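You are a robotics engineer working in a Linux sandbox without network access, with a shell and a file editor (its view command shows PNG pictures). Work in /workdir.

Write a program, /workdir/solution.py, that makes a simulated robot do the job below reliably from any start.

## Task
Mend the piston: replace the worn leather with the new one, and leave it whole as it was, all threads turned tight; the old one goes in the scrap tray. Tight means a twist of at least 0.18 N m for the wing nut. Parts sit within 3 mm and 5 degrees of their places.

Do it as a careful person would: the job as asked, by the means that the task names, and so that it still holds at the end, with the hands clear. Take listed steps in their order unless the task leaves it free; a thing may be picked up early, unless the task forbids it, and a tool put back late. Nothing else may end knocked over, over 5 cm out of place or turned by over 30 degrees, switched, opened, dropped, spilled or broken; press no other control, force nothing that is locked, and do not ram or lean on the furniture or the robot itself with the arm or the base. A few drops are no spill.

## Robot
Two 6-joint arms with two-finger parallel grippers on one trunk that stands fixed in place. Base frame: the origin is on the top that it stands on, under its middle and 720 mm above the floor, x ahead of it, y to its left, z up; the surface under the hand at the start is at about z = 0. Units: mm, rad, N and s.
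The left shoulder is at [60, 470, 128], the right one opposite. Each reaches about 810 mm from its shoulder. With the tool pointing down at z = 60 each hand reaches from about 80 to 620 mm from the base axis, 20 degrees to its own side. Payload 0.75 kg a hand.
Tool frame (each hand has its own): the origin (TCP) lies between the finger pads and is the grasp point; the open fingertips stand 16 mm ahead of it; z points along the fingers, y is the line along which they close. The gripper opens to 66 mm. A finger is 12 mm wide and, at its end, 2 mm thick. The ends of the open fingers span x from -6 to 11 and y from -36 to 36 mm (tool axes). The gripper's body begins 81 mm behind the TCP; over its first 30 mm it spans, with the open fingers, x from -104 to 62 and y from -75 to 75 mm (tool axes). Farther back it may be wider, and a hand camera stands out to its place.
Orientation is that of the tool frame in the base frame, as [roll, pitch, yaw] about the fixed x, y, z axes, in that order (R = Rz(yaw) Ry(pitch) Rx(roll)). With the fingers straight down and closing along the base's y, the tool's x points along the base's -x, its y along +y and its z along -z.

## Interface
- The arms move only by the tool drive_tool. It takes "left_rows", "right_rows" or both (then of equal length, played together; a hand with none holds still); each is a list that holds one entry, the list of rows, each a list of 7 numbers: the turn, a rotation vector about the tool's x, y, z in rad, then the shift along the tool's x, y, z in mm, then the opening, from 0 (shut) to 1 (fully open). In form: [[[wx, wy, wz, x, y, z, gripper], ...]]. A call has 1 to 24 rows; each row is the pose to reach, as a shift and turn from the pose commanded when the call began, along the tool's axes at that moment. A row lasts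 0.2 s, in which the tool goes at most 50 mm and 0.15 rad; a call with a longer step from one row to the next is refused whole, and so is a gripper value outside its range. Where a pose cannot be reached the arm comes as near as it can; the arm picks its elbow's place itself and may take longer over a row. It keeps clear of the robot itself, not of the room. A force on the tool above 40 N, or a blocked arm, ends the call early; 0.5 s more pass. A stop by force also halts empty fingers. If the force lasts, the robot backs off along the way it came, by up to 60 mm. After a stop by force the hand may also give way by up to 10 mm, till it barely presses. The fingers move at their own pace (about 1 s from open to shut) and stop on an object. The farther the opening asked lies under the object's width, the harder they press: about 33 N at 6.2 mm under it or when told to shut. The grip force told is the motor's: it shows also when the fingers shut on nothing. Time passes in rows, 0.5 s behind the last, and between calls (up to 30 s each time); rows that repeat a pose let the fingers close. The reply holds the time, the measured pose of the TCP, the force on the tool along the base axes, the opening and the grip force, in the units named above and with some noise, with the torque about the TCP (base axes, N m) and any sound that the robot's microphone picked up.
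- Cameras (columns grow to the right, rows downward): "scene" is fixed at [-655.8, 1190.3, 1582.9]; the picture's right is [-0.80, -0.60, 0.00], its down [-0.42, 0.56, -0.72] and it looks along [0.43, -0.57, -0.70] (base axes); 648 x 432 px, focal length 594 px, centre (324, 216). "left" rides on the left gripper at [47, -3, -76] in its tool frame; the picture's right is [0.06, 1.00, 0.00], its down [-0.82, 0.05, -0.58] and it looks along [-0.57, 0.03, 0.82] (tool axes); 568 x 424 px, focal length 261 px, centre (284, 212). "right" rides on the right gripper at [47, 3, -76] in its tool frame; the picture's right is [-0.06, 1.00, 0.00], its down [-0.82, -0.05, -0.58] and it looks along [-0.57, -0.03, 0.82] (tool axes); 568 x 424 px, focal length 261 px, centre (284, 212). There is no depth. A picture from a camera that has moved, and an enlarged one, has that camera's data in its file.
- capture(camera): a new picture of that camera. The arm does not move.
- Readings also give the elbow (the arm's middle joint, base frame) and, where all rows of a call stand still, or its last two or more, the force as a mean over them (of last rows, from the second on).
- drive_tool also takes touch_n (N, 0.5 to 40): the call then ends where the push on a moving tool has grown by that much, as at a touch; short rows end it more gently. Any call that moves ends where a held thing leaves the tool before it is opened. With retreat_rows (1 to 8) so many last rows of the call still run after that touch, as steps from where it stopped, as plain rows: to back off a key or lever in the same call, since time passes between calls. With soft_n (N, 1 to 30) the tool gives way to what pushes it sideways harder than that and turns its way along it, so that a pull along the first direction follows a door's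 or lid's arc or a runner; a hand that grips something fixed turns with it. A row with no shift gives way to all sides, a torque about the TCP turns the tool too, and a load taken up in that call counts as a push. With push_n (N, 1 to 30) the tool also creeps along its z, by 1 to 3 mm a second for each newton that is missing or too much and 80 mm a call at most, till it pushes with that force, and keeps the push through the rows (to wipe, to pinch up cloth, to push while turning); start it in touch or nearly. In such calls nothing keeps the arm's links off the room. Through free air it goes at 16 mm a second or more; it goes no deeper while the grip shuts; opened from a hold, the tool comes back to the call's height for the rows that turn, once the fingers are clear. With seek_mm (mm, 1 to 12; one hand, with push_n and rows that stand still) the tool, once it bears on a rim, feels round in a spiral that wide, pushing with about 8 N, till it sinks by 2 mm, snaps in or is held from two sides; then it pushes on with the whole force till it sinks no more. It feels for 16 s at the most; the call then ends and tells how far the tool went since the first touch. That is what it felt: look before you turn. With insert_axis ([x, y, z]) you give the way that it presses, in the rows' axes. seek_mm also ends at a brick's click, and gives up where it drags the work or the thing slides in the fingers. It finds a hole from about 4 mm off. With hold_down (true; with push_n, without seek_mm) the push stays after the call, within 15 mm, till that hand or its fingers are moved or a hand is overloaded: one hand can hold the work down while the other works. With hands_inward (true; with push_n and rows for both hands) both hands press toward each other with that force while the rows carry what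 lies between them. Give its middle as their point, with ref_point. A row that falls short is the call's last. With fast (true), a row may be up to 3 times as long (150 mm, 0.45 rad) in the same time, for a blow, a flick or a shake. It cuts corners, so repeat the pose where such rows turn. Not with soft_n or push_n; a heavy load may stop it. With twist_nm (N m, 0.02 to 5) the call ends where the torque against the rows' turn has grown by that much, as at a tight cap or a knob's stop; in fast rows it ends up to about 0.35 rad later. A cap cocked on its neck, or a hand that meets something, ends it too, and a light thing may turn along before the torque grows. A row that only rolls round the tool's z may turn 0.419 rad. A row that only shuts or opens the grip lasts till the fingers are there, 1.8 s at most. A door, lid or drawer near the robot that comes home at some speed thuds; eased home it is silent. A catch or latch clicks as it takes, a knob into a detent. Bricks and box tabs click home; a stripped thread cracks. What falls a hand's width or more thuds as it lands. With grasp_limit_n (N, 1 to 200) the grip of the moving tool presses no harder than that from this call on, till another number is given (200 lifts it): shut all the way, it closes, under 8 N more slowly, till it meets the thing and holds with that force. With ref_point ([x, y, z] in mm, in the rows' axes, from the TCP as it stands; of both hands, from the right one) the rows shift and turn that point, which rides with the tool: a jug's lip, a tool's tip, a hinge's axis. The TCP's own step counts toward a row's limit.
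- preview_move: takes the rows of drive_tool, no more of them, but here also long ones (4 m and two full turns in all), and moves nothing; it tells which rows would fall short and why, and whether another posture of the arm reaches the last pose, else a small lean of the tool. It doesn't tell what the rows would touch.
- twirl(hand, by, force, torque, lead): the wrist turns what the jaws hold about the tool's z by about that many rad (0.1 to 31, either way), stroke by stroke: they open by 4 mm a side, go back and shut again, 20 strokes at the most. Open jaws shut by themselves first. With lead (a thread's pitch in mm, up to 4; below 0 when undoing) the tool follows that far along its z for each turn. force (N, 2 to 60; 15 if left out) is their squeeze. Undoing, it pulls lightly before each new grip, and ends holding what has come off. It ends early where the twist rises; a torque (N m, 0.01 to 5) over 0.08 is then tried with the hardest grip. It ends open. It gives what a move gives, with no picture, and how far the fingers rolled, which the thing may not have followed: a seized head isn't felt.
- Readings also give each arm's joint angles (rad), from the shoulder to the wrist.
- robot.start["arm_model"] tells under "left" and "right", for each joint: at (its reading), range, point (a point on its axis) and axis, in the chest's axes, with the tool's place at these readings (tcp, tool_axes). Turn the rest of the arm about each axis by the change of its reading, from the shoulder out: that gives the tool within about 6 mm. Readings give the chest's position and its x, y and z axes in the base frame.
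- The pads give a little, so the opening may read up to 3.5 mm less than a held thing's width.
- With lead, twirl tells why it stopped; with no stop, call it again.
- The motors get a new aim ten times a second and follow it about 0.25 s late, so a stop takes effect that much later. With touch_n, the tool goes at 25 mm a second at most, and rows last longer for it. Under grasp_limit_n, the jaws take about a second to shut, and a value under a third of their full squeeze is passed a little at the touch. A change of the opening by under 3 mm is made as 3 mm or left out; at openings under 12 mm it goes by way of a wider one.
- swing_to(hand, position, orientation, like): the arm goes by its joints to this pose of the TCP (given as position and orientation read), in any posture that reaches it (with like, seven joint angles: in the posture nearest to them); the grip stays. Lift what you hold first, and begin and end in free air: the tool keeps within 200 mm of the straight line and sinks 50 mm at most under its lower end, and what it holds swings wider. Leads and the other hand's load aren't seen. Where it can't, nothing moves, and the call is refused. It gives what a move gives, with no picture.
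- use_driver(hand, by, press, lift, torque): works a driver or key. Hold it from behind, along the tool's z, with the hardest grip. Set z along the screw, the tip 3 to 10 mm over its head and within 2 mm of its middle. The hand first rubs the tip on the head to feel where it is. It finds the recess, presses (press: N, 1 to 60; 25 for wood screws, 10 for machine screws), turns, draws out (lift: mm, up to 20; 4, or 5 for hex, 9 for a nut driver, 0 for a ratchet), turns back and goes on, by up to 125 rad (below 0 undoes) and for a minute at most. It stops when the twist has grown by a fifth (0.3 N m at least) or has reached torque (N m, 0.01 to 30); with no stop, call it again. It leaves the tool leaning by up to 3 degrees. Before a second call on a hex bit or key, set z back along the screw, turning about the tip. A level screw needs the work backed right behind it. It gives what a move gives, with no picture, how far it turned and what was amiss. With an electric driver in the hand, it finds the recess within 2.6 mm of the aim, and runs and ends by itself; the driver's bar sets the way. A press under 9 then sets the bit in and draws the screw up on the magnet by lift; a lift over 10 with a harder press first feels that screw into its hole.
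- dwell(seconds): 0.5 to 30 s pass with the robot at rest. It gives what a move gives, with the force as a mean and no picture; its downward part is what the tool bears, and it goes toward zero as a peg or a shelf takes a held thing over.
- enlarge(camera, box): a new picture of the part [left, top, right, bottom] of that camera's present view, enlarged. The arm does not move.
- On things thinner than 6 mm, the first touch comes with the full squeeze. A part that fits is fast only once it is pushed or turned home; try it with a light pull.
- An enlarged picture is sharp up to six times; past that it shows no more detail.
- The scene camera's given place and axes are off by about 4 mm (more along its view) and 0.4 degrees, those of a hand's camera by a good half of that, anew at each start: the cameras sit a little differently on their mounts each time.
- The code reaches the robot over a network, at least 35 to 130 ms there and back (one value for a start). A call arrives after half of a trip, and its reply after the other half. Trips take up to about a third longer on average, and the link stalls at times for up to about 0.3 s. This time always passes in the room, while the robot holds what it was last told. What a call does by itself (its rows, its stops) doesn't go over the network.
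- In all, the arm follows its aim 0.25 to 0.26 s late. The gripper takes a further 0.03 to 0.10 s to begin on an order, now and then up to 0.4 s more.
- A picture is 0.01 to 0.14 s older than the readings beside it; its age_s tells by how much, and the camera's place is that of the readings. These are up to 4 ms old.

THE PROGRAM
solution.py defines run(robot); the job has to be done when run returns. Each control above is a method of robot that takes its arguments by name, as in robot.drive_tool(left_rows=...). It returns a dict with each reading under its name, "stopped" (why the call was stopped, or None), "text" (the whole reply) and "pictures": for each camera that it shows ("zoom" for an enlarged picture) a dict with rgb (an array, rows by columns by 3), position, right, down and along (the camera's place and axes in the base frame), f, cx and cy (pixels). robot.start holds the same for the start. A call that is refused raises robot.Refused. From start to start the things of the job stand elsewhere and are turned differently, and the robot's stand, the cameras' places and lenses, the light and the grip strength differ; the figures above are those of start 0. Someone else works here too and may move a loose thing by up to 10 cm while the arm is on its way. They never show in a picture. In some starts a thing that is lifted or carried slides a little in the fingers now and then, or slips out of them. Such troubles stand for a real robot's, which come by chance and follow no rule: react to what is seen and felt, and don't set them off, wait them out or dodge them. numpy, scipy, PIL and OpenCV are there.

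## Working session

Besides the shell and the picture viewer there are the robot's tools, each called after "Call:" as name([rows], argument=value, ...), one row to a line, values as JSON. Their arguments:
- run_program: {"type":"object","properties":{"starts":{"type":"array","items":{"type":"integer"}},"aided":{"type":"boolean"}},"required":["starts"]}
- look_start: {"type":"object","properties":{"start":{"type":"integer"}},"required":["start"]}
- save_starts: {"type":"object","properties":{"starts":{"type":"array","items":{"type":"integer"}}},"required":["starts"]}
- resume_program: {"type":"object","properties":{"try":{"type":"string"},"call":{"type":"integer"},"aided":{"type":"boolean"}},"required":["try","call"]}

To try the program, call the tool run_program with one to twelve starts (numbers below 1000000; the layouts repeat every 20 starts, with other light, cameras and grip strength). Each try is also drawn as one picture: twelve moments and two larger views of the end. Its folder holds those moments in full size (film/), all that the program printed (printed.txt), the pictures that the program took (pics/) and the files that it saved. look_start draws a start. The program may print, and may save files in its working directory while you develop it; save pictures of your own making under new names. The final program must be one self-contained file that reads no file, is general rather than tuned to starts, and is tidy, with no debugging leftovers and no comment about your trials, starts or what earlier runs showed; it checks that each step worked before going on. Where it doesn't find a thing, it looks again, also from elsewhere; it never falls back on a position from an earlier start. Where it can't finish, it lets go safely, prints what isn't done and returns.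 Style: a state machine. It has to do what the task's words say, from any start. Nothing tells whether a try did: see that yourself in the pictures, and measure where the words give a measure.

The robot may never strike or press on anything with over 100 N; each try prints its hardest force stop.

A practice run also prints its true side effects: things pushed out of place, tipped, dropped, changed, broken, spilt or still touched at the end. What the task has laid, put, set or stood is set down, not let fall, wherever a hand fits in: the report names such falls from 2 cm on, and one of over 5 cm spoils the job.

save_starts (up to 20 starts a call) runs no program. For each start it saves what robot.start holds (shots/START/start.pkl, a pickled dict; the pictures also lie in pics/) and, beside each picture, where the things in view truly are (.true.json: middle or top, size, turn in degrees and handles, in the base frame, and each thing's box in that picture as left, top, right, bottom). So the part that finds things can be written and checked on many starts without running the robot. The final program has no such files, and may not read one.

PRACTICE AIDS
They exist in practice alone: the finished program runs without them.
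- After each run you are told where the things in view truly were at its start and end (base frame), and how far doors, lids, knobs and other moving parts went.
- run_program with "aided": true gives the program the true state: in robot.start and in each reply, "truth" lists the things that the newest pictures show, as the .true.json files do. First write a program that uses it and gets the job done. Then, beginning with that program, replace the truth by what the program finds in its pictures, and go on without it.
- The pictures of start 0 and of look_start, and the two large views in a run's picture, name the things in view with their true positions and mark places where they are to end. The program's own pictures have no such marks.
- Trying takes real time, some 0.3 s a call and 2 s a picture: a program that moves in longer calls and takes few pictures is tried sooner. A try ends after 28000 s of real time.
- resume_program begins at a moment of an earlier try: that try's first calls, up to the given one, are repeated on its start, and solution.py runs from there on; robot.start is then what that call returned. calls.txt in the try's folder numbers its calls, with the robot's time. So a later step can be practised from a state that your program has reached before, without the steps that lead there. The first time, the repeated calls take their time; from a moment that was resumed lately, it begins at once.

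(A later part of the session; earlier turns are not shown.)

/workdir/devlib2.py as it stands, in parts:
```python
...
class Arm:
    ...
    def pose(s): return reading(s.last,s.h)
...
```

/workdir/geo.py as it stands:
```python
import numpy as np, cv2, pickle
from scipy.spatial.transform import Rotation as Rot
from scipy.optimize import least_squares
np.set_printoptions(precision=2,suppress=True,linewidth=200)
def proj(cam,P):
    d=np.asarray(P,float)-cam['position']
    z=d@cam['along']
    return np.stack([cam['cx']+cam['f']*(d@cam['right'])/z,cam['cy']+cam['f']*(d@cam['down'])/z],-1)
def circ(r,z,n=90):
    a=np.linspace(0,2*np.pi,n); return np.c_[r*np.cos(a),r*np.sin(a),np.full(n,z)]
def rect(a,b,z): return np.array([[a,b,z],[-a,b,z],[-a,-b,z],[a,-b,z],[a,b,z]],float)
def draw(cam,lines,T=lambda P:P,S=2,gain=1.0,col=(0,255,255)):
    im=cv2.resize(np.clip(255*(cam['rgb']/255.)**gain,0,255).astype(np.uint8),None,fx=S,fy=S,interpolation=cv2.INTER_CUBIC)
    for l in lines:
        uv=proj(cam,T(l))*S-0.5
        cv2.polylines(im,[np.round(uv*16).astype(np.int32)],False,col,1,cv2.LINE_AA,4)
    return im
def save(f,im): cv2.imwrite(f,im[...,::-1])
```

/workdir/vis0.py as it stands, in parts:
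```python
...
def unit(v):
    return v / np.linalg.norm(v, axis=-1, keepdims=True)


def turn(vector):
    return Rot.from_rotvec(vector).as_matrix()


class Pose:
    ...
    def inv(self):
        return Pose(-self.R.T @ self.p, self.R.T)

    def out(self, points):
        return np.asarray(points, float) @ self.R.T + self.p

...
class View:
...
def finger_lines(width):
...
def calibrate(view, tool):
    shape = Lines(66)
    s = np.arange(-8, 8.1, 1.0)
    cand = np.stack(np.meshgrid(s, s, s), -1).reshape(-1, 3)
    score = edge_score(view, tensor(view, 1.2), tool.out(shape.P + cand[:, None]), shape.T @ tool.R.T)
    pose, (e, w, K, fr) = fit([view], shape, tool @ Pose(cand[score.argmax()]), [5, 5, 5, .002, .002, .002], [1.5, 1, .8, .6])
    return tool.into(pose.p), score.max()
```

View /workdir/tmp/a.png

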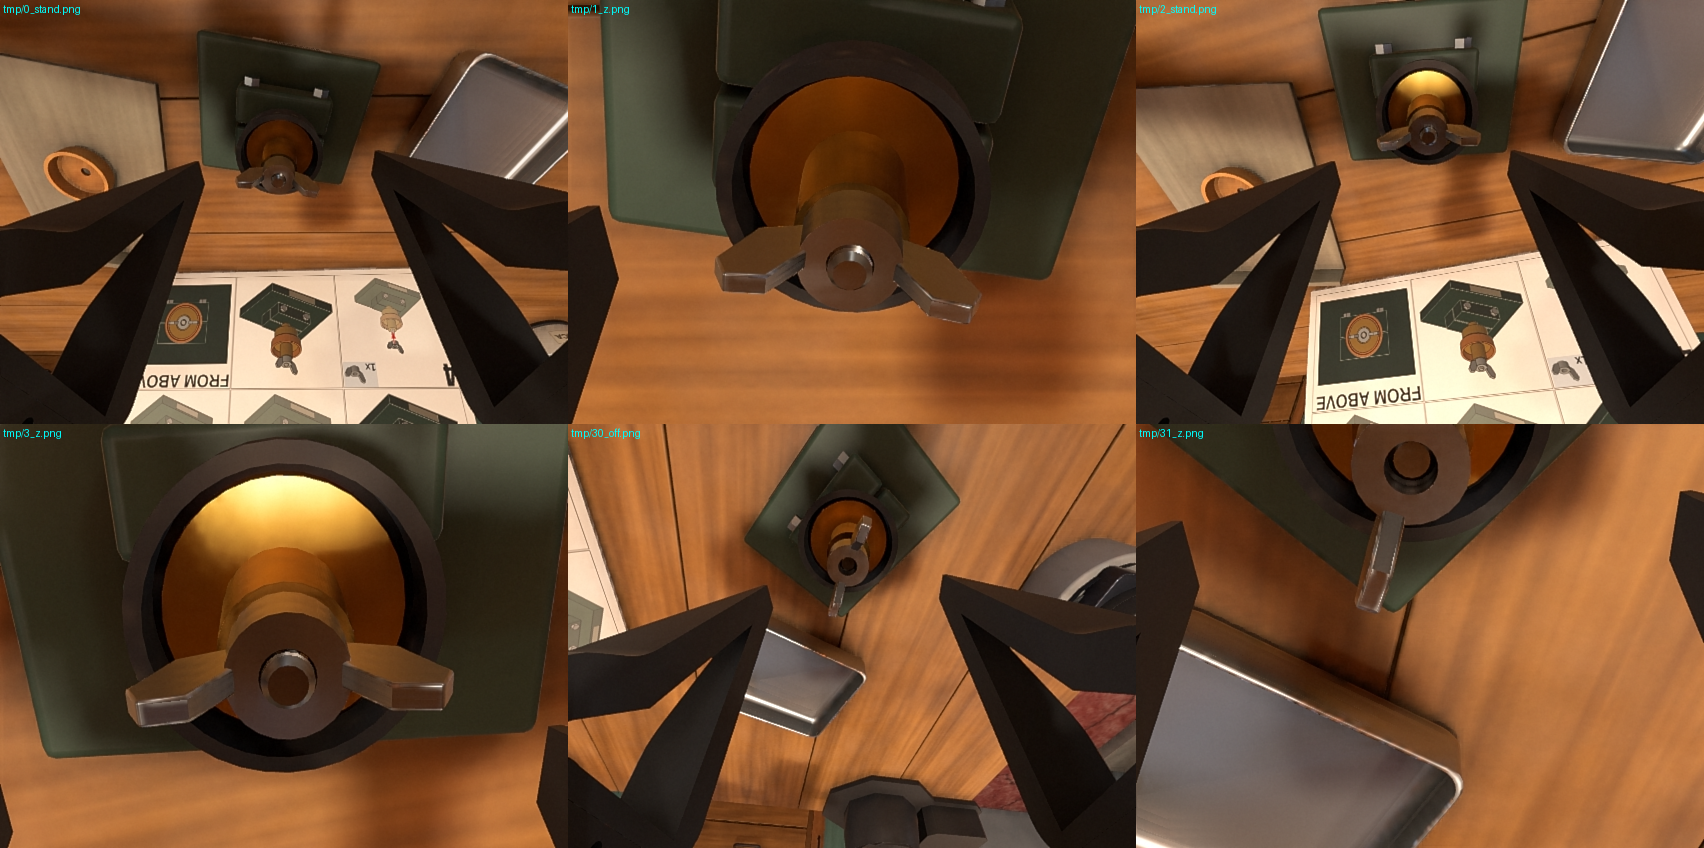

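```bash
cd /workdir && head -c 9000 runs/006_start1/printed.txt; echo; cat runs/006_start1/calls.txt | head -30
```

```text
right mount [-0.58 -0.04  0.27]
left mount [-0.27 -3.18  1.79]
 t 3.0 p [202.  298.9 275.5] dp [ 2.  -1.1 -0.5] F [1.95, -2.59, 1.56] M [-0.15, -0.09, 0.02] q7 0.876 w 66.0 0.1  
 t 5.4 p [200.2 -11.6 220.2] dp [ 0.2 -1.6  0.2] F [-2.36, -7.92, -3.88] M [0.16, -0.01, 0.02] q7 1.276 w 66.0 0.1  
 t 6.8 p [200.9  -8.8 169.8] dp [ 0.9  1.2 -0.2] F [1.12, 4.12, 2.3] M [-0.11, 0.03, 0.05] q7 1.278 w 66.0 0.0  
stand 1.1009784 0.5995932810946832 [222.23 -14.57 119.64] [ 0.03 -0.    1.  ] 0.7950819672131147
 t 8.4 p [230.3 -16.7 164.1] dp [0.05 0.92 2.48] F [0.4, 2.8, 2.9] M [-0.14, 0.04, 0.04] q7 1.41 w 66.0 0.1  
 t 9.4 p [230.8 -17.5 160.4] dp [-0.3  -0.17  1.47] F [-2.9, -7.0, -1.5] M [0.09, -0.04, 0.0] q7 1.41 w 66.0 0.1  
   err [-0.35 -1.08 -1.02] [-0.06  0.16 -0.07]
stand 0.9335228 0.6039571985462729 [223.4  -12.95 121.25] [ 0.03 -0.01  1.  ] 0.7877604166666666
 t 10.8 p [227.5 -13.3 151.8] dp [ 2.91 -0.32  5.03] F [0.2, 1.3, 2.4] M [-0.14, 0.02, 0.0] q7 1.422 w 66.0 0.0  
 t 11.8 p [224.8 -13.1 149. ] dp [ 3.42 -0.28  5.79] F [1.1, 1.5, 1.9] M [-0.14, 0.05, -0.01] q7 1.422 w 66.0 0.2  
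   err [0.51 0.04 0.76] [ 0.24  0.2  -0.19]
 t 12.8 p [222.7 -12.7 128.7] dp [2.45 0.03 5.24] F [0.8, 1.3, 2.8] M [-0.15, 0.09, 0.01] q7 1.422 w 66.0 0.1  
 t 13.8 p [222.6 -12.8 128.3] dp [1.38 0.24 4.29] F [-0.3, 0.5, 1.0] M [-0.01, 0.04, -0.03] q7 1.422 w 66.0 0.0  
 t 14.8 p [223.8 -14.4 127.1] dp [ 1.52 -1.16  2.14] F [-1.6, -6.0, -2.0] M [0.15, -0.03, 0.0] q7 1.422 w 66.0 0.0  
 t 15.8 p [222.4 -13.4 128.3] dp [ 0.25 -1.55  1.19] F [-1.2, -4.1, -0.3] M [-0.11, 0.04, -0.01] q7 1.422 w 66.0 0.1  
   err [-1.27 -0.39 -0.95] [-0.34  0.26  0.06]
shut t 17.5 p [222.6 -12.8 127.2] dp [ 0.45 -0.95  0.09] F [-1.64, -4.53, 0.03] M [0.14, -0.06, 0.01] q7 1.422 w 43.1 31.7  
roll t 19.8 p [227.6 -14.  127.1] dp [ 5.43 -2.15 -0.63] F [1.0, -2.9, 0.3] M [0.16, -0.11, -0.04] q7 -1.71 w 42.9 31.3  
pull t 21.0 p [227.5 -13.9 127.1] dp [ 5.33 -2.05 -7.63] F [1.16, -3.39, -6.57] M [0.42, -0.19, 0.02] q7 -1.717 w 42.9 30.8  
0 clam [225.0, -10.0, 59.0] y-100.0 t0 wing [225.0, -10.0, 116.0] y80.0 t0
back t 21.9 p [227.5 -13.9 127. ] dp [ 5.33 -2.05 -0.73] F [3.3, 1.8, 5.9] M [-0.17, 0.0, -0.05] q7 -1.717 w 42.9 31.2  
open t 23.1 p [224.9 -12.7 126.8] dp [ 2.73 -0.85 -0.93] F [1.65, 2.56, 2.12] M [-0.14, 0.02, -0.02] q7 -1.717 w 65.8 0.1  
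roll t 25.4 p [223.8 -11.7 125.4] dp [ 1.63  0.15 -2.33] F [0.4, 1.2, 0.8] M [-0.05, 0.01, 0.04] q7 1.414 w 65.8 0.0  
shut t 27.1 p [223.5 -13.2 125.6] dp [ 1.33 -1.35 -2.13] F [0.25, -1.22, 3.09] M [-0.15, 0.01, 0.01] q7 1.415 w 42.2 31.8  
roll t 29.2 p [226.3 -13.9 125.2] dp [ 4.1  -2.05 -3.15] F [3.4, 2.2, 6.4] M [-0.15, 0.0, 0.0] q7 -1.705 w 42.0 30.9  
pull t 30.4 p [226.2 -13.9 125.3] dp [  4.    -2.05 -10.05] F [2.37, 0.82, -9.38] M [0.17, -0.04, -0.05] q7 -1.712 w 42.0 31.6  
1 clam [225.0, -10.0, 59.0] y-100.0 t0 wing [225.0, -10.0, 116.0] y-102.0 t0
back t 31.3 p [226.2 -13.9 125.2] dp [ 4.   -2.05 -3.15] F [4.3, 6.2, 5.6] M [-0.24, 0.08, -0.03] q7 -1.712 w 42.0 31.1  
open t 32.3 p [224.1 -12.8 125. ] dp [ 1.9  -0.95 -3.35] F [1.41, 2.09, 1.12] M [0.03, -0.03, -0.02] q7 -1.723 w 66.0 0.1  
roll t 34.5 p [223.8 -12.4 124.8] dp [ 1.6  -0.55 -3.55] F [1.0, 3.1, 0.5] M [-0.12, -0.02, -0.01] q7 1.408 w 66.0 0.1  
shut t 36.2 p [223.1 -13.2 124.9] dp [ 0.9  -1.35 -3.45] F [-0.53, -1.8, 0.22] M [-0.08, 0.0, 0.04] q7 1.419 w 41.8 31.8  
roll t 38.4 p [226.8 -13.7 124.8] dp [ 4.57 -1.85 -4.17] F [3.0, 3.2, 0.4] M [-0.04, -0.08, -0.02] q7 -1.709 w 41.8 30.9  
pull t 39.6 p [226.6 -14.  124.9] dp [  4.37  -2.15 -11.07] F [1.76, -1.04, -13.41] M [0.24, -0.17, -0.03] q7 -1.716 w 41.8 31.3  
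2 clam [225.0, -10.0, 59.0] y-100.0 t0 wing [225.0, -10.0, 117.0] y77.0 t0
back t 40.5 p [226.6 -14.  124.9] dp [ 4.37 -2.15 -4.07] F [2.9, 1.9, 1.3] M [-0.18, 0.04, -0.04] q7 -1.716 w 41.8 31.1  
open t 41.6 p [224.4 -13.2 123.7] dp [ 2.17 -1.35 -5.27] F [2.13, 4.46, 1.42] M [-0.15, 0.05, -0.01] q7 -1.717 w 65.8 0.0  
roll t 43.8 p [223.6 -12.5 124. ] dp [ 1.37 -0.65 -4.97] F [1.3, 2.7, 1.2] M [-0.15, 0.04, 0.01] q7 1.41 w 65.8 0.0  
shut t 45.5 p [223.7 -13.5 124.1] dp [ 1.47 -1.65 -4.87] F [0.02, -0.95, 0.28] M [-0.06, -0.06, -0.01] q7 1.415 w 41.6 32.3  
roll t 47.8 p [225.8 -14.  123.8] dp [ 3.54 -2.14 -5.79] F [1.2, 0.3, -0.9] M [0.0, -0.09, -0.04] q7 -1.705 w 41.4 30.9  
pull t 49.0 p [225.8 -14.1 124. ] dp [  3.54  -2.24 -12.59] F [-0.21, -3.84, -10.07] M [0.25, -0.13, -0.02] q7 -1.712 w 41.4 31.6  
3 clam [225.0, -10.0, 59.0] y-100.0 t0 wing [225.0, -10.0, 117.0] y-105.0 t0
back t 49.8 p [225.8 -14.  123.9] dp [ 3.54 -2.14 -5.69] F [1.3, 0.6, 3.9] M [-0.27, 0.05, -0.04] q7 -1.712 w 41.4 31.4  
open t 51.0 p [224.4 -12.7 124.1] dp [ 2.14 -0.84 -5.49] F [1.36, 2.23, 1.54] M [-0.16, 0.0, 0.01] q7 -1.719 w 66.0 0.1  
roll t 53.2 p [224.  -12.8 122.6] dp [ 1.74 -0.94 -6.99] F [-0.6, -3.0, -2.5] M [0.1, 0.0, 0.01] q7 1.407 w 66.0 0.1  
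shut t 54.9 p [223.3 -13.5 122.8] dp [ 1.04 -1.64 -6.79] F [0.25, -0.36, 1.55] M [-0.04, 0.03, -0.03] q7 1.417 w 40.9 32.1  
roll t 57.1 p [226.3 -14.1 122.9] dp [ 4.02 -2.24 -7.31] F [2.3, 2.0, -1.2] M [-0.3, -0.01, -0.02] q7 -1.709 w 40.7 31.1  
pull t 58.3 p [226.2 -14.2 123.1] dp [  3.92  -2.34 -14.11] F [0.53, -3.16, -13.14] M [0.16, 0.02, -0.07] q7 -1.716 w 40.7 30.7  
4 clam [225.0, -10.0, 59.0] y-100.0 t0 wing [225.0, -10.0, 118.0] y73.0 t0
back t 59.2 p [226.2 -14.2 123. ] dp [ 3.92 -2.34 -7.21] F [2.4, 2.7, 2.6] M [-0.37, 0.16, -0.05] q7 -1.716 w 40.7 31.1  
open t 60.2 p [224.7 -12.6 123. ] dp [ 2.42 -0.74 -7.21] F [1.84, 4.53, 0.75] M [-0.11, 0.06, 0.02] q7 -1.719 w 65.8 0.0  
roll t 62.4 p [224.2 -11.8 122.7] dp [ 1.92  0.06 -7.51] F [2.8, 5.8, 1.7] M [-0.13, 0.04, 0.0] q7 1.405 w 65.8 0.1  
shut t 64.1 p [223.8 -13.7 122.7] dp [ 1.52 -1.84 -7.51] F [-0.54, -2.62, -0.26] M [0.24, -0.05, 0.05] q7 1.419 w 40.7 31.9  
roll t 66.4 p [225.5 -14.1 122.5] dp [ 3.19 -2.24 -8.33] F [2.2, 2.5, 1.4] M [-0.13, 0.0, -0.03] q7 -1.712 w 40.3 30.6  
pull t 67.6 p [225.3 -14.3 122.5] dp [  2.99  -2.44 -15.33] F [0.9, -1.64, -16.75] M [0.25, -0.15, -0.03] q7 -1.719 w 40.3 30.6  
5 clam [225.0, -10.0, 59.0] y-100.0 t0 wing [225.0, -10.0, 119.0] y-109.0 t0
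back t 68.5 p [225.3 -14.3 122.5] dp [ 2.99 -2.44 -8.33] F [1.6, 0.9, -2.6] M [-0.11, -0.01, -0.04] q7 -1.719 w 40.3 30.2  
open t 69.7 p [224.5 -13.9 122.8] dp [ 2.19 -2.04 -8.03] F [0.18, -1.12, -1.76] M [0.01, -0.01, 0.07] q7 -1.721 w 66.0 0.0  
roll t 72.1 p [224.  -13.3 123.1] dp [ 1.69 -1.44 -7.73] F [0.7, 0.8, -0.3] M [-0.07, 0.01, 0.01] q7 1.415 w 66.0 0.2  
shut t 73.8 p [224.3 -13.9 122.9] dp [ 1.99 -2.04 -7.93] F [0.64, -1.03, 0.75] M [0.31, -0.06, -0.01] q7 1.415 w 40.7 31.7  
roll t 76.0 p [225.  -14.2 123.1] dp [ 2.66 -2.34 -8.35] F [2.2, 2.9, 3.1] M [0.17, -0.1, -0.02] q7 -1.705 w 40.5 31.2  
pull t 77.2 p [225.  -14.4 123.4] dp [  2.66  -2.54 -15.05] F [0.11, -4.57, -16.85] M [0.19, -0.04, 0.04] q7 -1.716 w 40.5 31.5  
6 clam [225.0, -10.0, 59.0] y-100.0 t0 wing [225.0, -10.0, 119.0] y70.0 t0
back t 78.0 p [225.  -14.3 123.4] dp [ 2.66 -2.44 -8.05] F [1.4, 1.2, 5.0] M [-0.23, 0.06, -0.04] q7 -1.717 w 40.5 31.4  
open t 79.2 p [224.6 -11.9 123.3] dp [ 2.26 -0.04 -8.15] F [1.87, 4.47, 2.18] M [-0.1, 0.06, 0.03] q7 -1.723 w 66.0 0.1  
roll t 81.4 p [223.3 -12.2 123.3] dp [ 0.96 -0.34 -8.15] F [0.6, 2.1, -0.4] M [0.14, -0.05, -0.01] q7 1.408 w 66.0 0.1  
shut t 83.1 p [223.3 -13.8 122.5] dp [ 0.96 -1.94 -8.95] F [0.03, -1.47, 0.24] M [0.1, -0.03, 0.03] q7 1.419 w 40.0 32.0  
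roll t 85.3 p [225.9 -14.4 122.2] dp [ 3.53 -2.54 -9.87] F [1.0, -1.7, -0.4] M [0.07, -0.19, -0.03] q7 -1.707 w 39.8 31.0  
pull t 86.5 p [225.9 -14.4 122.5] dp [  3.53  -2.54 -16.57] F [-0.32, -6.13, -13.56] M [0.26, -0.15, 0.01] q7 -1.716 w 39.8 30.8  
7 clam [225.0, -10.0, 59.0] y-100.0 t0 wing [225.0, -10.0, 120.0] y-112.0 t0
back t 87.4 p [225.9 -14.4 122.4] dp [ 3.53 -2.54 -9.67] F [1.5, -1.9, 0.2] M [-0.16, 0.0, -0.02] q7 -1.717 w 39.8 30.4  
open t 88.4 p [224.5 -12.2 122.7] dp [ 2.13 -0.34 -9.37] F [1.8, 3.79, 0.26] M [-0.11, 0.05, -0.01] q7 -1.717 w 65.8 0.1  
roll t 90.6 p [223.5 -11.5 122.5] dp [ 1.13  0.36 -9.57] F [1.8, 4.0, -0.9] M [0.02, 0.01, 0.0] q7 1.412 w 65.8 0.2  
shut t 92.3 p [222.9 -13.7 121.5] dp [  0.53  -1.84 -10.57] F [2.0, 3.15, 2.13] M [-0.22, -0.05, 0.01] q7 1.421 w 39.6 31.8  
roll t 94.5 p [226.5 -14.7 121.5] dp [  4.1   -2.83 -11.19] F [2.2, 1.2, -0.2] M [0.02, -0.14, -0.04] q7 -1.707 w 39.2 31.1  
pull t 95.7 p [226.4 -15.3 121.8] dp [  4.    -3.43 -17.89] F [1.44, -1.6, -14.11] M [0.16, -0.15, 0.0] q7 -1.716 w 39.2 30.9  
8 clam [224.0, -11.0, 59.0] y-100.0 t0 wing [224.0, -11.0, 121.0] y65.0 t0
back t 96.5 p [226.3 -15.3 121.7] dp [  3.9   -3.43 -10.99] F [2.8, 2.1, 0.6] M [-0.13, -0.02, -0.01] q7 -1.716 w 39.2 30.8  
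open t 97.8 p [224. -14. 122.] dp [  1.6   -2.13 -10.69] F [0.21, -1.14, -1.98] M [0.08, -0.04, 0.0] q7 -1.717 w 66.0 0.0  
roll t 100.0 p [223.1 -12.9 122.4] dp [  0.7   -1.03 -10.29] F [1.7, 3.4, -0.7] M [-0.09, 0.02, -0.0
1 3.0 s drive_tool
2 5.4 s drive_tool
3 6.8 s drive_tool
4 6.9 s capture
5 7.1 s enlarge
6 8.4 s drive_tool
7 9.4 s drive_tool
8 9.5 s capture
9 9.7 s enlarge
10 10.8 s drive_tool
11 11.8 s drive_tool
12 12.8 s drive_tool
13 13.8 s drive_tool
14 14.8 s drive_tool
15 15.8 s drive_tool
16 17.5 s drive_tool
17 19.8 s drive_tool
18 21.0 s drive_tool
19 21.1 s capture
20 21.9 s drive_tool
21 23.1 s drive_tool
22 25.4 s drive_tool
23 27.1 s drive_tool
24 29.2 s drive_tool
25 30.4 s drive_tool
26 30.5 s capture
27 31.3 s drive_tool
28 32.3 s drive_tool
29 34.5 s drive_tool
30 36.2 s drive_tool
```

```bash
cd /workdir && cat > t10.py <<'E'
import pickle,numpy as np
from vis0 import *
np.set_printoptions(precision=3,suppress=True,linewidth=200)
L=pickle.load(open('runs/006_start1/log.pkl','rb'))
st=L[0][1]
print(st.keys())
import pprint; pprint.pprint(st['arm_model'],width=200)
print(st['text'])
E
python t10.py
```

```text
dict_keys(['stopped', 'text', 'clock', 'left_position', 'left_orientation', 'left_wrist_force', 'left_moment', 'left_gripper_width', 'left_finger_force', 'left_joint angles', 'left_elbow', 'right_position', 'right_orientation', 'right_wrist_force', 'right_moment', 'right_gripper_width', 'right_finger_force', 'right_joint angles', 'right_elbow', 'chest position', 'chest axes', 'truth', 'pictures', 'arm_model'])
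{'left': {'at': [1.06325, 0.41347, 0.00017, 0.82676, 0.00122, 1.91463, 1.06238],
          'axis': [[0.0, 0.0, -1.0], [0.874, 0.486, 0.0], [0.0, 0.0, 0.0], [0.874, 0.486, 0.0], [-0.4597, 0.8266, -0.3246], [0.8741, 0.4857, -0.0011], [0.0073, -0.011, 0.9999]],
          'point': [[60.0, 470.0, -48.0], [60.0, 470.0, 0.0], [60.0, 470.0, 0.0], [145.1, 317.0, 250.8], [237.0, 151.7, 315.8], [283.0, 69.0, 348.2], [282.2, 70.2, 243.5]],
          'range': [[-3.05433, 3.05433], [-1.81514, 1.22173], [0.0, 0.0], [0.03491, 3.10669], [-3.05433, 3.05433], [-1.8326, 2.19911], [-3.05433, 3.05433]],
          'slides': [False, False, False, False, False, False, False],
          'tcp': [281.6, 71.2, 148.5],
          'tool_axes': [[-1.0, 0.0005, 0.0066], [0.0006, 0.9999, 0.011], [-0.0066, 0.011, -0.9999]]},
 'right': {'at': [0.87214, 0.12165, 0.0, 1.2528, 0.00087, 1.78041, 0.87022],
           'axis': [[0.0, 0.0, 1.0], [-0.7657, 0.6432, 0.0], [0.0, 0.0, 0.0], [-0.7657, 0.6432, 0.0], [0.6308, 0.751, 0.1951], [-0.7658, 0.643, 0.0008], [-0.0091, -0.0096, -0.9999]],
           'point': [[60.0, -470.0, -48.0], [60.0, -470.0, 0.0], [60.0, -470.0, 0.0], [121.4, -396.9, 290.6], [247.6, -246.6, 329.6], [310.7, -171.5, 349.1], [309.7, -172.5, 244.4]],
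           'range': [[-3.05433, 3.05433], [-1.81514, 1.22173], [0.0, 0.0], [0.03491, 3.10669], [-3.05433, 3.05433], [-1.8326, 2.19911], [-3.05433, 3.05433]],
           'slides': [False, False, False, False, False, False, False],
           'tcp': [308.9, -173.5, 149.4],
           'tool_axes': [[-1.0, -0.0012, 0.0083], [-0.0013, 1.0, -0.0095], [-0.0083, -0.0096, -0.9999]]}}
clock: 0.0
left_position: [281.6, 71.3, 276.4]
left_orientation: [3.131, -0.007, 3.141]
left_wrist_force: [-0.5, -0.9, 0.2]
left_moment: [0.01, 0.01, 0.0]
left_gripper_width: 66.0
left_finger_force: 0.0
left_joint angles: [1.063, 0.414, 0.0, 0.827, 0.002, 1.915, 1.063]
left_elbow: [144.9, 317.1, 378.9]
right_position: [309.1, -173.2, 277.3]
right_orientation: [-3.133, -0.009, -3.14]
right_wrist_force: [0.5, 0.4, -0.9]
right_moment: [-0.02, -0.01, 0.03]
right_gripper_width: 66.0
right_finger_force: 0.1
right_joint angles: [0.873, 0.122, 0.0, 1.253, 0.0, 1.78, 0.871]
right_elbow: [122.0, -397.0, 418.8]
chest position: [0.1, 0.1, 127.9]
chest axes: [[1.0, 0.0004, 0.0], [-0.0004, 1.0, 0.0], [0.0, 0.0, 1.0]]
```

```bash
cd /workdir && cat > t10.py <<'E'
import pickle,numpy as np,glob
from vis0 import *
import matplotlib; matplotlib.use('Agg'); import matplotlib.pyplot as plt
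np.set_printoptions(precision=2,suppress=True,linewidth=200)
def reading(r,h): return Pose(r[h+'_position'],Rot.from_euler('xyz',r[h+'_orientation']).as_matrix())
class Kin:
    def __init__(s,st,h):
        m=st['arm_model'][h]; s.ix=[i for i,a in enumerate(m['axis']) if np.any(a)]
        ch=Pose(st['chest position'],np.array(st['chest axes']).T)
        s.at=np.array(m['at'])[s.ix]; s.ax=unit(np.array(m['axis'])[s.ix]@ch.R.T); s.pt=ch.out(np.array(m['point'])[s.ix])
        s.T=ch@Pose(m['tcp'],Rot.from_matrix(np.array(m['tool_axes']).T).as_matrix())
    def fk(s,q):
        G=Pose([0,0,0]); A=[];P=[]
        for a,p,d in zip(s.ax,s.pt,q-s.at):
            A.append(G.R@a);P.append(G.out(p)); R=turn(a*d); G=G@Pose(p-R@p,R)
        T=G@s.T; A=np.array(A);P=np.array(P)
        return T,np.r_[np.cross(A,T.p-P).T,A.T]
def diff(A,B): return np.r_[A.p-B.p,Rot.from_matrix(A.R@B.R.T).as_rotvec()]
if __name__=='__main__':
  for f in sorted(glob.glob('runs/00[456]*/log.pkl')):
    L=pickle.load(open(f,'rb')); st=[r for t,r in L if t=='start'][0]
    K=Kin(st,'right'); q0=np.array(st['right_joint angles'])[K.ix]; c0=q0
    print(f)
    for t,r in L[:26]:
        if t!='move' or r['hand']!='right': continue
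        q=np.array(r['right_joint angles'])[K.ix]; T,J=K.fk(q); P=reading(r,'right')
        e=np.linalg.solve(J,diff(Pose(*r['cmd']),P))
        print('fkerr',(T.p-P.p),'dq',(q-q0)*1000,'e',e*1000,'tau',J.T@np.r_[np.array(r.get('right_mean force',r['right_wrist_force']))/1000,r['right_moment']],r['right_gripper_width'])
        q0=q
E
python t10.py
```

```text
Traceback (most recent call last):
  File "/workdir/t10.py", line 3, in <module>
    import matplotlib; matplotlib.use('Agg'); import matplotlib.pyplot as plt
    ^^^^^^^^^^^^^^^^^
ModuleNotFoundError: No module named 'matplotlib'
```

```bash
cd /workdir && sed -i '/matplotlib/d' t10.py && python t10.py
```

```text
runs/004_start1/log.pkl
fkerr [-0.43  0.59  0.03] dq [ 405.  325. -290.   -5.  -50.  407.] e [-1.4   4.95 -4.65  5.32 -0.39 -2.15] tau [ 0.11  0.97  2.33  0.06  1.55 -0.03] 66.0
fkerr [-0.43  0.3  -0.65] dq [   0.    2.  170.    0. -164.    0.] e [ -2.13 -11.1   17.53   6.67 -11.31  -2.57] tau [ 0.12 -0.85 -1.5   0.02 -0.77 -0.05] 66.0
fkerr [-0.03  0.07  0.01] dq [-77.   0.  22.  31. -28. 129.] e [-4.68 -1.81  8.52  8.01 -5.64 -0.06] tau [ 0.34 -1.15 -1.37  0.13 -0.47 -0.04] 66.0
fkerr [-0.36  0.08  0.23] dq [-4.  0.  0.  4.  0.  0.] e [-2.6   7.1  -0.73  6.06  0.83  1.56] tau [ 0.51  0.23  1.35  0.12  0.99 -0.03] 66.0
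fkerr [-0.48  0.61 -0.08] dq [ 13.  12.  23.   0. -34.  15.] e [-0.71  9.49  2.19 12.66 -1.76 -0.93] tau [-0.03 -0.41 -0.14 -0.05  0.09 -0.01] 66.0
fkerr [ 0.34  0.19 -0.15] dq [0. 7. 0. 5. 0. 2.] e [-0.16  5.1   5.06 12.93 -3.53 -4.03] tau [-0.29 -0.22  0.69 -0.15  0.67  0.02] 66.0
fkerr [ 0.36 -0.05 -0.13] dq [  1.   3.  49.   2. -55.  -5.] e [ 0.9   5.81  9.28 10.57 -7.04 -3.19] tau [ 0.07 -1.13 -1.22  0.   -0.35 -0.01] 66.0
fkerr [ 0.8  -0.09  0.09] dq [ 0.  0.  7.  0. -6.  0.] e [ 0.89  4.69  8.72  8.62 -7.12 -2.51] tau [-0.24 -0.83 -1.03 -0.1  -0.34 -0.  ] 66.0
fkerr [-0.37 -0.05 -0.1 ] dq [2. 0. 2. 1. 0. 0.] e [ 0.76  3.76  6.5   6.65 -5.75 -1.87] tau [-0.06 -0.75 -1.23 -0.   -0.56  0.03] 66.0
fkerr [ 0.54  0.32 -0.05] dq [ 0.  0.  0. -7. -3.  2.] e [-0.04  3.56  2.82  9.66 -2.86 -2.47] tau [-0.3  -0.98 -0.83 -0.08 -0.1  -0.01] 66.0
fkerr [0.48 0.14 0.07] dq [0. 0. 1. 2. 0. 0.] e [-0.47  3.42  1.69  8.65 -1.73 -2.75] tau [-0.24 -1.4  -0.85 -0.09  0.08  0.01] 43.1
fkerr [0.49 0.24 0.17] dq [  0.   0.   0.   0.   0. -93.] e [ -0.49   3.08   1.92   8.88  -2.47 -10.84] tau [-0.06 -2.14 -0.78  0.04  0.34  0.05] 43.1
fkerr [0.36 0.08 0.17] dq [  0.   0.   0.   0.   2. -99.] e [-0.3   3.5   1.23  8.75 -2.59 -9.68] tau [-0.54 -2.24 -0.95 -0.14  0.27  0.11] 42.9
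fkerr [0.17 0.18 0.37] dq [  0.   0.   0.   0.   0. -98.] e [  0.14   2.53   2.13   8.8   -3.81 -13.1 ] tau [-0.4  -0.79  0.49 -0.11  0.7   0.05] 42.9
fkerr [0.18 0.29 0.37] dq [  0.   0.   0.   0.   0. -98.] e [ -0.71   1.92   3.17  11.08  -5.48 -14.3 ] tau [ 0.18 -2.04 -0.41  0.13  0.63  0.01] 42.9
runs/005_start1/log.pkl
fkerr [-0.56  0.35 -0.29] dq [ 405.  323. -283.   -5.  -54.  407.] e [ -1.96   7.82 -11.99   6.96   5.6   -2.51] tau [-0.    0.94  2.25  0.04  1.49 -0.02] 66.0
fkerr [-0.42  0.33  0.58] dq [   0.    0.  164.    0. -162.    0.] e [-1.78 -8.76 15.07  5.82 -8.32 -2.2 ] tau [ 0.11 -0.86 -1.44  0.02 -0.71 -0.05] 66.0
fkerr [-0.27  0.34 -0.33] dq [-75.   2.  16.  29. -21. 130.] e [-5.    1.58 11.87  8.39 -9.1  -0.79] tau [ 0.15 -1.31 -1.48  0.06 -0.5   0.  ] 66.0
fkerr [0.32 0.2  0.01] dq [-6.  7.  4.  6. -7.  0.] e [-3.4   7.65 -0.99  5.45  2.85  1.14] tau [0.44 0.07 0.72 0.14 0.54 0.04] 66.0
fkerr [ 0.08  0.23 -0.55] dq [  9.   9.  19.   1. -28.  13.] e [ 1.36  9.    6.41 10.59 -2.91 -0.72] tau [-0.05 -0.56 -0.44 -0.03 -0.1   0.01] 66.0
fkerr [ 0.01  0.4  -0.13] dq [ 5.  5.  5.  6. -4.  1.] e [ 1.9   5.67  7.    8.45 -3.44 -1.96] tau [-0.53 -0.27 -0.12 -0.24  0.12  0.01] 66.0
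fkerr [ 0.36  0.05 -0.03] dq [  0.   3.  49.   0. -55.   0.] e [ 3.1   6.03 10.88  5.91 -8.   -2.93] tau [-0.23 -1.25 -1.4  -0.09 -0.46  0.  ] 66.0
fkerr [0.11 0.27 0.37] dq [ 4.  0.  5. -2. -6.  0.] e [ 0.15  5.85  9.33  7.28 -5.78 -4.86] tau [ 0.08 -0.58 -0.54  0.08 -0.06 -0.01] 66.0
fkerr [ 0.04 -0.08  0.17] dq [ 0.  0.  2.  0.  0. -1.] e [-3.    4.97  7.6   8.8  -3.86 -6.99] tau [-0.11 -0.67 -0.87 -0.01 -0.31  0.01] 66.0
fkerr [-0.36  0.45 -0.48] dq [ 0.  2.  0.  2. -1. -4.] e [-4.18  4.    4.89  6.35 -1.6  -4.65] tau [-0.05 -0.8  -1.09 -0.05 -0.42  0.  ] 66.0
fkerr [-0.33  0.44 -0.19] dq [  0.   0.   0.  -2.   3. 293.] e [-4.49  3.35  4.99  8.79 -4.82  2.92] tau [-0.21  0.01  1.06 -0.1   0.79 -0.02] 66.0
fkerr [-0.43  0.44 -0.09] dq [0. 0. 0. 0. 0. 2.] e [-4.69  3.12  5.04  9.76 -4.7  -0.41] tau [ 0.19  0.05  0.95  0.06  0.66 -0.03] 66.0
fkerr [-0.06 -0.12  0.03] dq [ -2.   0.   0.   2.   2. 297.] e [-3.7   2.61  5.5   7.32 -5.29  3.98] tau [-0.16 -0.52 -0.36 -0.07 -0.03  0.04] 66.0
fkerr [-0.35  0.15  0.34] dq [0. 0. 0. 1. 0. 2.] e [-2.98  3.42  3.15  6.38 -3.25  1.9 ] tau [ 0.19 -0.46 -0.4   0.05 -0.06 -0.01] 66.0
fkerr [-0.33  0.6   0.23] dq [   0.    0.    0.    0.   -4. -285.] e [ -2.32   2.92   4.28   5.69  -2.71 -12.44] tau [-0.18 -0.45 -0.54 -0.03 -0.2   0.02] 66.0
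fkerr [ 0.41 -0.08 -1.03] dq [-2.  2.  2.  0.  0. -3.] e [-2.12  1.59  5.43  5.36 -4.61 -9.21] tau [ 0.03 -0.45 -0.35  0.08 -0.03  0.  ] 66.0
fkerr [ 0.41 -0.19 -0.84] dq [   0.    0.    0.    0.   -1. -302.] e [-2.76  1.08  5.64  6.88 -3.24 -8.24] tau [ 0.07 -0.42 -0.42  0.04 -0.12  0.  ] 66.0
fkerr [ 0.41  0.11 -0.44] dq [ 0.  0.  0.  0.  0. -4.] e [-1.75  1.62  3.36  4.92 -1.95 -3.9 ] tau [-0.   -0.55 -0.38  0.01  0.    0.02] 66.0
fkerr [ 0.31  0.01 -0.24] dq [0. 0. 0. 0. 0. 0.] e [-1.63  1.03  3.66  4.92 -1.66 -3.77] tau [ 0.09 -0.7  -0.23 -0.01  0.01 -0.04] 42.7
fkerr [-0.42  0.16 -0.24] dq [ 2.  0.  0. -1.  0. 74.] e [-2.28  1.44  3.02  6.32 -0.4  22.45] tau [ 0.6  -0.29 -0.12  0.11  0.06 -0.33] 42.7
runs/006_start1/log.pkl
fkerr [ 0.08 -0.06  0.01] dq [ 403.  323. -284.   -5.  -52.  405.] e [ -0.82   6.59 -10.     5.31   3.32  -1.6 ] tau [-0.01  0.94  2.26  0.03  1.49 -0.02] 66.0
fkerr [-0.62  0.42 -0.48] dq [   2.    2.  167.    0. -164.    2.] e [-0.78 -9.34 14.35  4.48 -9.51 -1.21] tau [ 0.11 -0.82 -1.44  0.02 -0.74 -0.05] 66.0
fkerr [-0.23 -0.19 -0.15] dq [-74.   0.  18.  24. -26. 132.] e [-5.5   0.59  7.46 11.9  -3.21 -0.61] tau [ 0.33 -1.16 -1.3   0.12 -0.41 -0.04] 66.0
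fkerr [ 0.28 -0.07 -0.75] dq [-7.  9.  0. 11.  3.  0.] e [-4.43  3.48 -0.53  9.63 -0.07 -0.58] tau [ 0.12  0.39  1.95  0.01  1.41 -0.  ] 66.0
fkerr [-0.11 -0.07 -0.26] dq [  9.   5.  19.   3. -33.  12.] e [ 1.47  5.04  8.85 10.63 -5.43 -1.63] tau [ 0.13 -1.   -0.86  0.04 -0.12  0.  ] 66.0
fkerr [-0.34  0.29 -0.5 ] dq [ 4.  2.  7.  5. -5.  0.] e [ 4.37  6.85  8.38  5.9  -4.   -1.8 ] tau [-0.27 -0.74 -0.81 -0.09 -0.21  0.02] 66.0
fkerr [-0.5   0.07 -0.24] dq [  5.   5.  59.  -1. -65.   0.] e [ 2.89  8.84  3.31  4.49  0.36 -2.53] tau [-0.15 -1.19 -1.02 -0.01 -0.12 -0.  ] 66.0
fkerr [-0.26  0.54 -0.33] dq [ 0.  1.  0.  0. -2.  0.] e [ 1.27  9.93 -1.71  3.    5.56 -3.02] tau [ 0.19 -0.46 -0.36  0.14 -0.05  0.03] 66.0
fkerr [ 0.09  0.06 -0.16] dq [  0.   2.   0. -11.   7.   0.] e [-0.19  9.15 -7.55  9.68  6.33 -4.41] tau [-0.25  0.82  1.93 -0.11  1.08 -0.  ] 66.0
fkerr [-0.02  0.15 -0.19] dq [ 0.  2. -7.  9.  6.  0.] e [-1.41  6.31 -6.16  7.39  0.65 -4.5 ] tau [-0.13  0.26  1.23 -0.07  0.97  0.01] 66.0
fkerr [-0.42  0.14  0.54] dq [ 0.  2. -2.  2.  0.  0.] e [-1.46  3.38 -5.06  7.38  2.48 -4.47] tau [ 0.03 -0.17  0.99 -0.02  0.81 -0.02] 43.1
fkerr [ 0.35  0.14 -0.01] dq [   -7.     3.    -3.   -13.     0. -3132.] e [  4.45   0.53  -2.68  18.53   2.73 -14.42] tau [-0.98 -0.33  0.29 -0.43  0.28  0.04] 42.9
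fkerr [ 0.19  0.51 -0.2 ] dq [  0.   9. -14.   2.  15.  -7.] e [  5.2  -11.18  -7.07  15.98   8.27  -7.72] tau [-1.08  2.74  2.12 -0.52  0.06 -0.03] 42.9
fkerr [ 0.19  0.51 -0.1 ] dq [0. 0. 0. 0. 0. 0.] e [  5.2   -7.76  10.47  16.04 -12.69  -8.27] tau [-1.26 -2.71 -2.25 -0.51 -0.39  0.06] 42.9
fkerr [ 0.03  0.04 -0.45] dq [ 3.  0.  2.  7. -1.  0.] e [  2.23  -8.67  11.21   8.95 -12.56  -6.43] tau [-0.35 -0.9  -1.19 -0.14 -0.45  0.03] 65.8
fkerr [-0.06  0.46  0.06] dq [   2.    0.    3.    4.   -9. 3131.] e [-0.38 -7.94  5.39  8.38 -2.77  1.53] tau [ 0.05 -0.34 -0.49  0.   -0.2  -0.04] 65.8
fkerr [-0.05  0.06 -0.71] dq [ 0.  0.  2. -2.  7.  1.] e [  0.48  -7.6    5.32   7.5  -10.28   2.54] tau [-0.3  -1.35 -0.5  -0.16  0.37 -0.  ] 42.2
fkerr [-0.08  0.46  0.01] dq [   -3.    -2.     2.    -7.    -5. -3120.] e [  3.43  -6.52   0.3   14.57  -2.68 -19.74] tau [-1.19 -2.98 -2.52 -0.49 -0.48  0.01] 42.0
fkerr [-0.05  0.28 -0.09] dq [ 0.  0.  0.  0.  1. -7.] e [  3.18 -10.08 -17.05  14.67  18.08 -12.43] tau [-1.    4.38  2.19 -0.4  -0.54  0.04] 42.0
runs/006_start2/log.pkl
fkerr [ 0.07  0.36 -0.27] dq [ 349.  285. -231.   -3.  -70.  349.] e [-1.06  9.49 -8.07  5.16  2.12 -0.89] tau [-0.01  0.94  2.31  0.    1.56 -0.02] 65.9
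fkerr [ 0.31  0.23 -0.31] dq [   0.    0.  171.    0. -169.    0.] e [-0.98 -2.66  7.55  3.62 -3.14  0.54] tau [-0.08 -0.76 -1.42 -0.02 -0.75 -0.  ] 65.9
fkerr [-0.05 -0.16 -0.23] dq [  -13.    57.   -64.   -44.    -6. -1484.] e [-4.53  7.78 -5.94  2.55 -5.11 -9.73] tau [-0.17  1.24  2.48  0.03  1.63  0.  ] 65.9
fkerr [-0.48  0.43  0.51] dq [ -2.   9. -14.  -2.  -5. -14.] e [-7.44  9.42 -8.47 10.12 -1.32 -9.14] tau [0.28 0.53 1.35 0.17 1.01 0.02] 65.9
fkerr [-0.98 -0.   -0.04] dq [-19.   0.  84.  18. -71. -15.] e [ -5.24 -19.22   8.24  11.62  -5.18  -6.02] tau [-0.1  -0.85 -2.01 -0.1  -1.19  0.01] 65.9
fkerr [-0.85  0.5  -0.18] dq [  0. -14.  14.   5.  -4.   0.] e [ -2.85 -32.07   8.06   7.88  -4.55  -1.54] tau [ 0.09 -0.22 -2.51 -0.01 -1.95 -0.03] 65.9
fkerr [-0.93  0.59 -0.05] dq [  0.  -5.  55.   0. -66.   0.] e [ -1.73 -27.91   8.47   4.3   -4.79   3.32] tau [-0.15 -0.64 -2.35 -0.1  -1.55 -0.03] 65.9
fkerr [-0.89  0.96 -0.14] dq [ 0.  0.  0.  0. -2.  5.] e [ -0.53 -23.44   8.73   0.94  -6.27   3.79] tau [-0.29  0.22 -1.28 -0.18 -1.11 -0.03] 65.9
fkerr [-0.74  0.48  0.49] dq [ 0. -2.  2. -7. -2.  0.] e [  0.04 -18.73   7.71   4.52  -4.69   3.34] tau [-0.25 -0.78 -1.95 -0.08 -1.14  0.04] 65.9
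fkerr [-0.58  0.64  0.22] dq [ 0.  0.  5.  0. -7.  0.] e [  0.67 -13.23   1.33   7.56   3.38   2.89] tau [ 0.02 -0.58 -2.05 -0.   -1.32 -0.04] 65.9
fkerr [-0.29  0.25  0.28] dq [5. 0. 0. 3. 4. 0.] e [ -5.33 -12.63   0.1    4.96   2.13   1.42] tau [ 0.22 -0.19 -1.12  0.17 -0.79  0.  ] 17.8
fkerr [-0.63  0.18  0.26] dq [ 0.  0.  0.  0.  2. 70.] e [ -5.01 -14.5    3.2    5.63  -2.66  11.76] tau [ 0.49 -0.13 -0.    0.13 -0.03 -0.12] 17.8
fkerr [-0.63  0.18  0.26] dq [0. 0. 0. 0. 0. 3.] e [ -4.85 -13.11   0.9    5.26   0.15   9.88] tau [ 0.71 -0.04 -0.13  0.17 -0.15 -0.13] 17.8
fkerr [ 0.18 -0.09  0.16] dq [-2.  0.  0.  0.  0. 75.] e [ -4.27 -13.42   1.78   4.46  -1.2   14.64] tau [ 0.29 -0.14 -0.04  0.02 -0.06 -0.16] 17.6
fkerr [0.08 0.01 0.16] dq [0. 0. 0. 0. 0. 4.] e [ -4.05 -13.31   1.59   4.56  -1.25  10.85] tau [ 0.58 -0.06 -0.29  0.06 -0.22 -0.1 ] 17.6
fkerr [-0.49  0.65  0.15] dq [ 0.  0.  0.  2.  0. 80.] e [ -2.65 -13.16   1.41   2.95  -2.93  10.58] tau [ 0.39  0.08 -0.14  0.04 -0.24 -0.06] 17.2
fkerr [-0.49  0.65  0.15] dq [0. 0. 0. 0. 0. 3.] e [ -2.68 -13.22   1.52   3.03  -3.06   7.54] tau [ 0.49 -0.02 -0.25  0.11 -0.24 -0.02] 17.2
```

```bash
cd /workdir && cat > t11.py <<'E'
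import pickle,numpy as np
from vis0 import *
from geo import *
def reading(r,h): return Pose(r[h+'_position'],Rot.from_euler('xyz',r[h+'_orientation']).as_matrix())
ims=[]
for run,tag,k in (('006_start1','a',0),('006_start2','held',0),('006_start1','stand',1)):
    L=pickle.load(open(f'runs/{run}/log.pkl','rb')); st=[r for t,r in L if t=='start'][0]
    T=reading(st,'right'); v=View(st['pictures']['right']); off,_=calibrate(v,T); M=T.inv()@v.pose
    i=[i for i,(t,r) in enumerate(L) if t==tag][k]; w=[r for t,r in L[:i] if t=='move'][-1]['right_gripper_width']
    pic=L[i][1]['pictures']['right']; tool=View(pic).pose@M.inv()@Pose(off)
    print(w)
    ims.append(draw(pic,[np.array([a,b]) for a,b,s in finger_lines(w)],tool.out,S=1.5,gain=.55))
save('tmp/a.png',np.vstack([np.hstack(ims[:2]),np.hstack([ims[2],ims[2]*0])]))
E
python t11.py
```

```text
42.9
17.8
66.0
```

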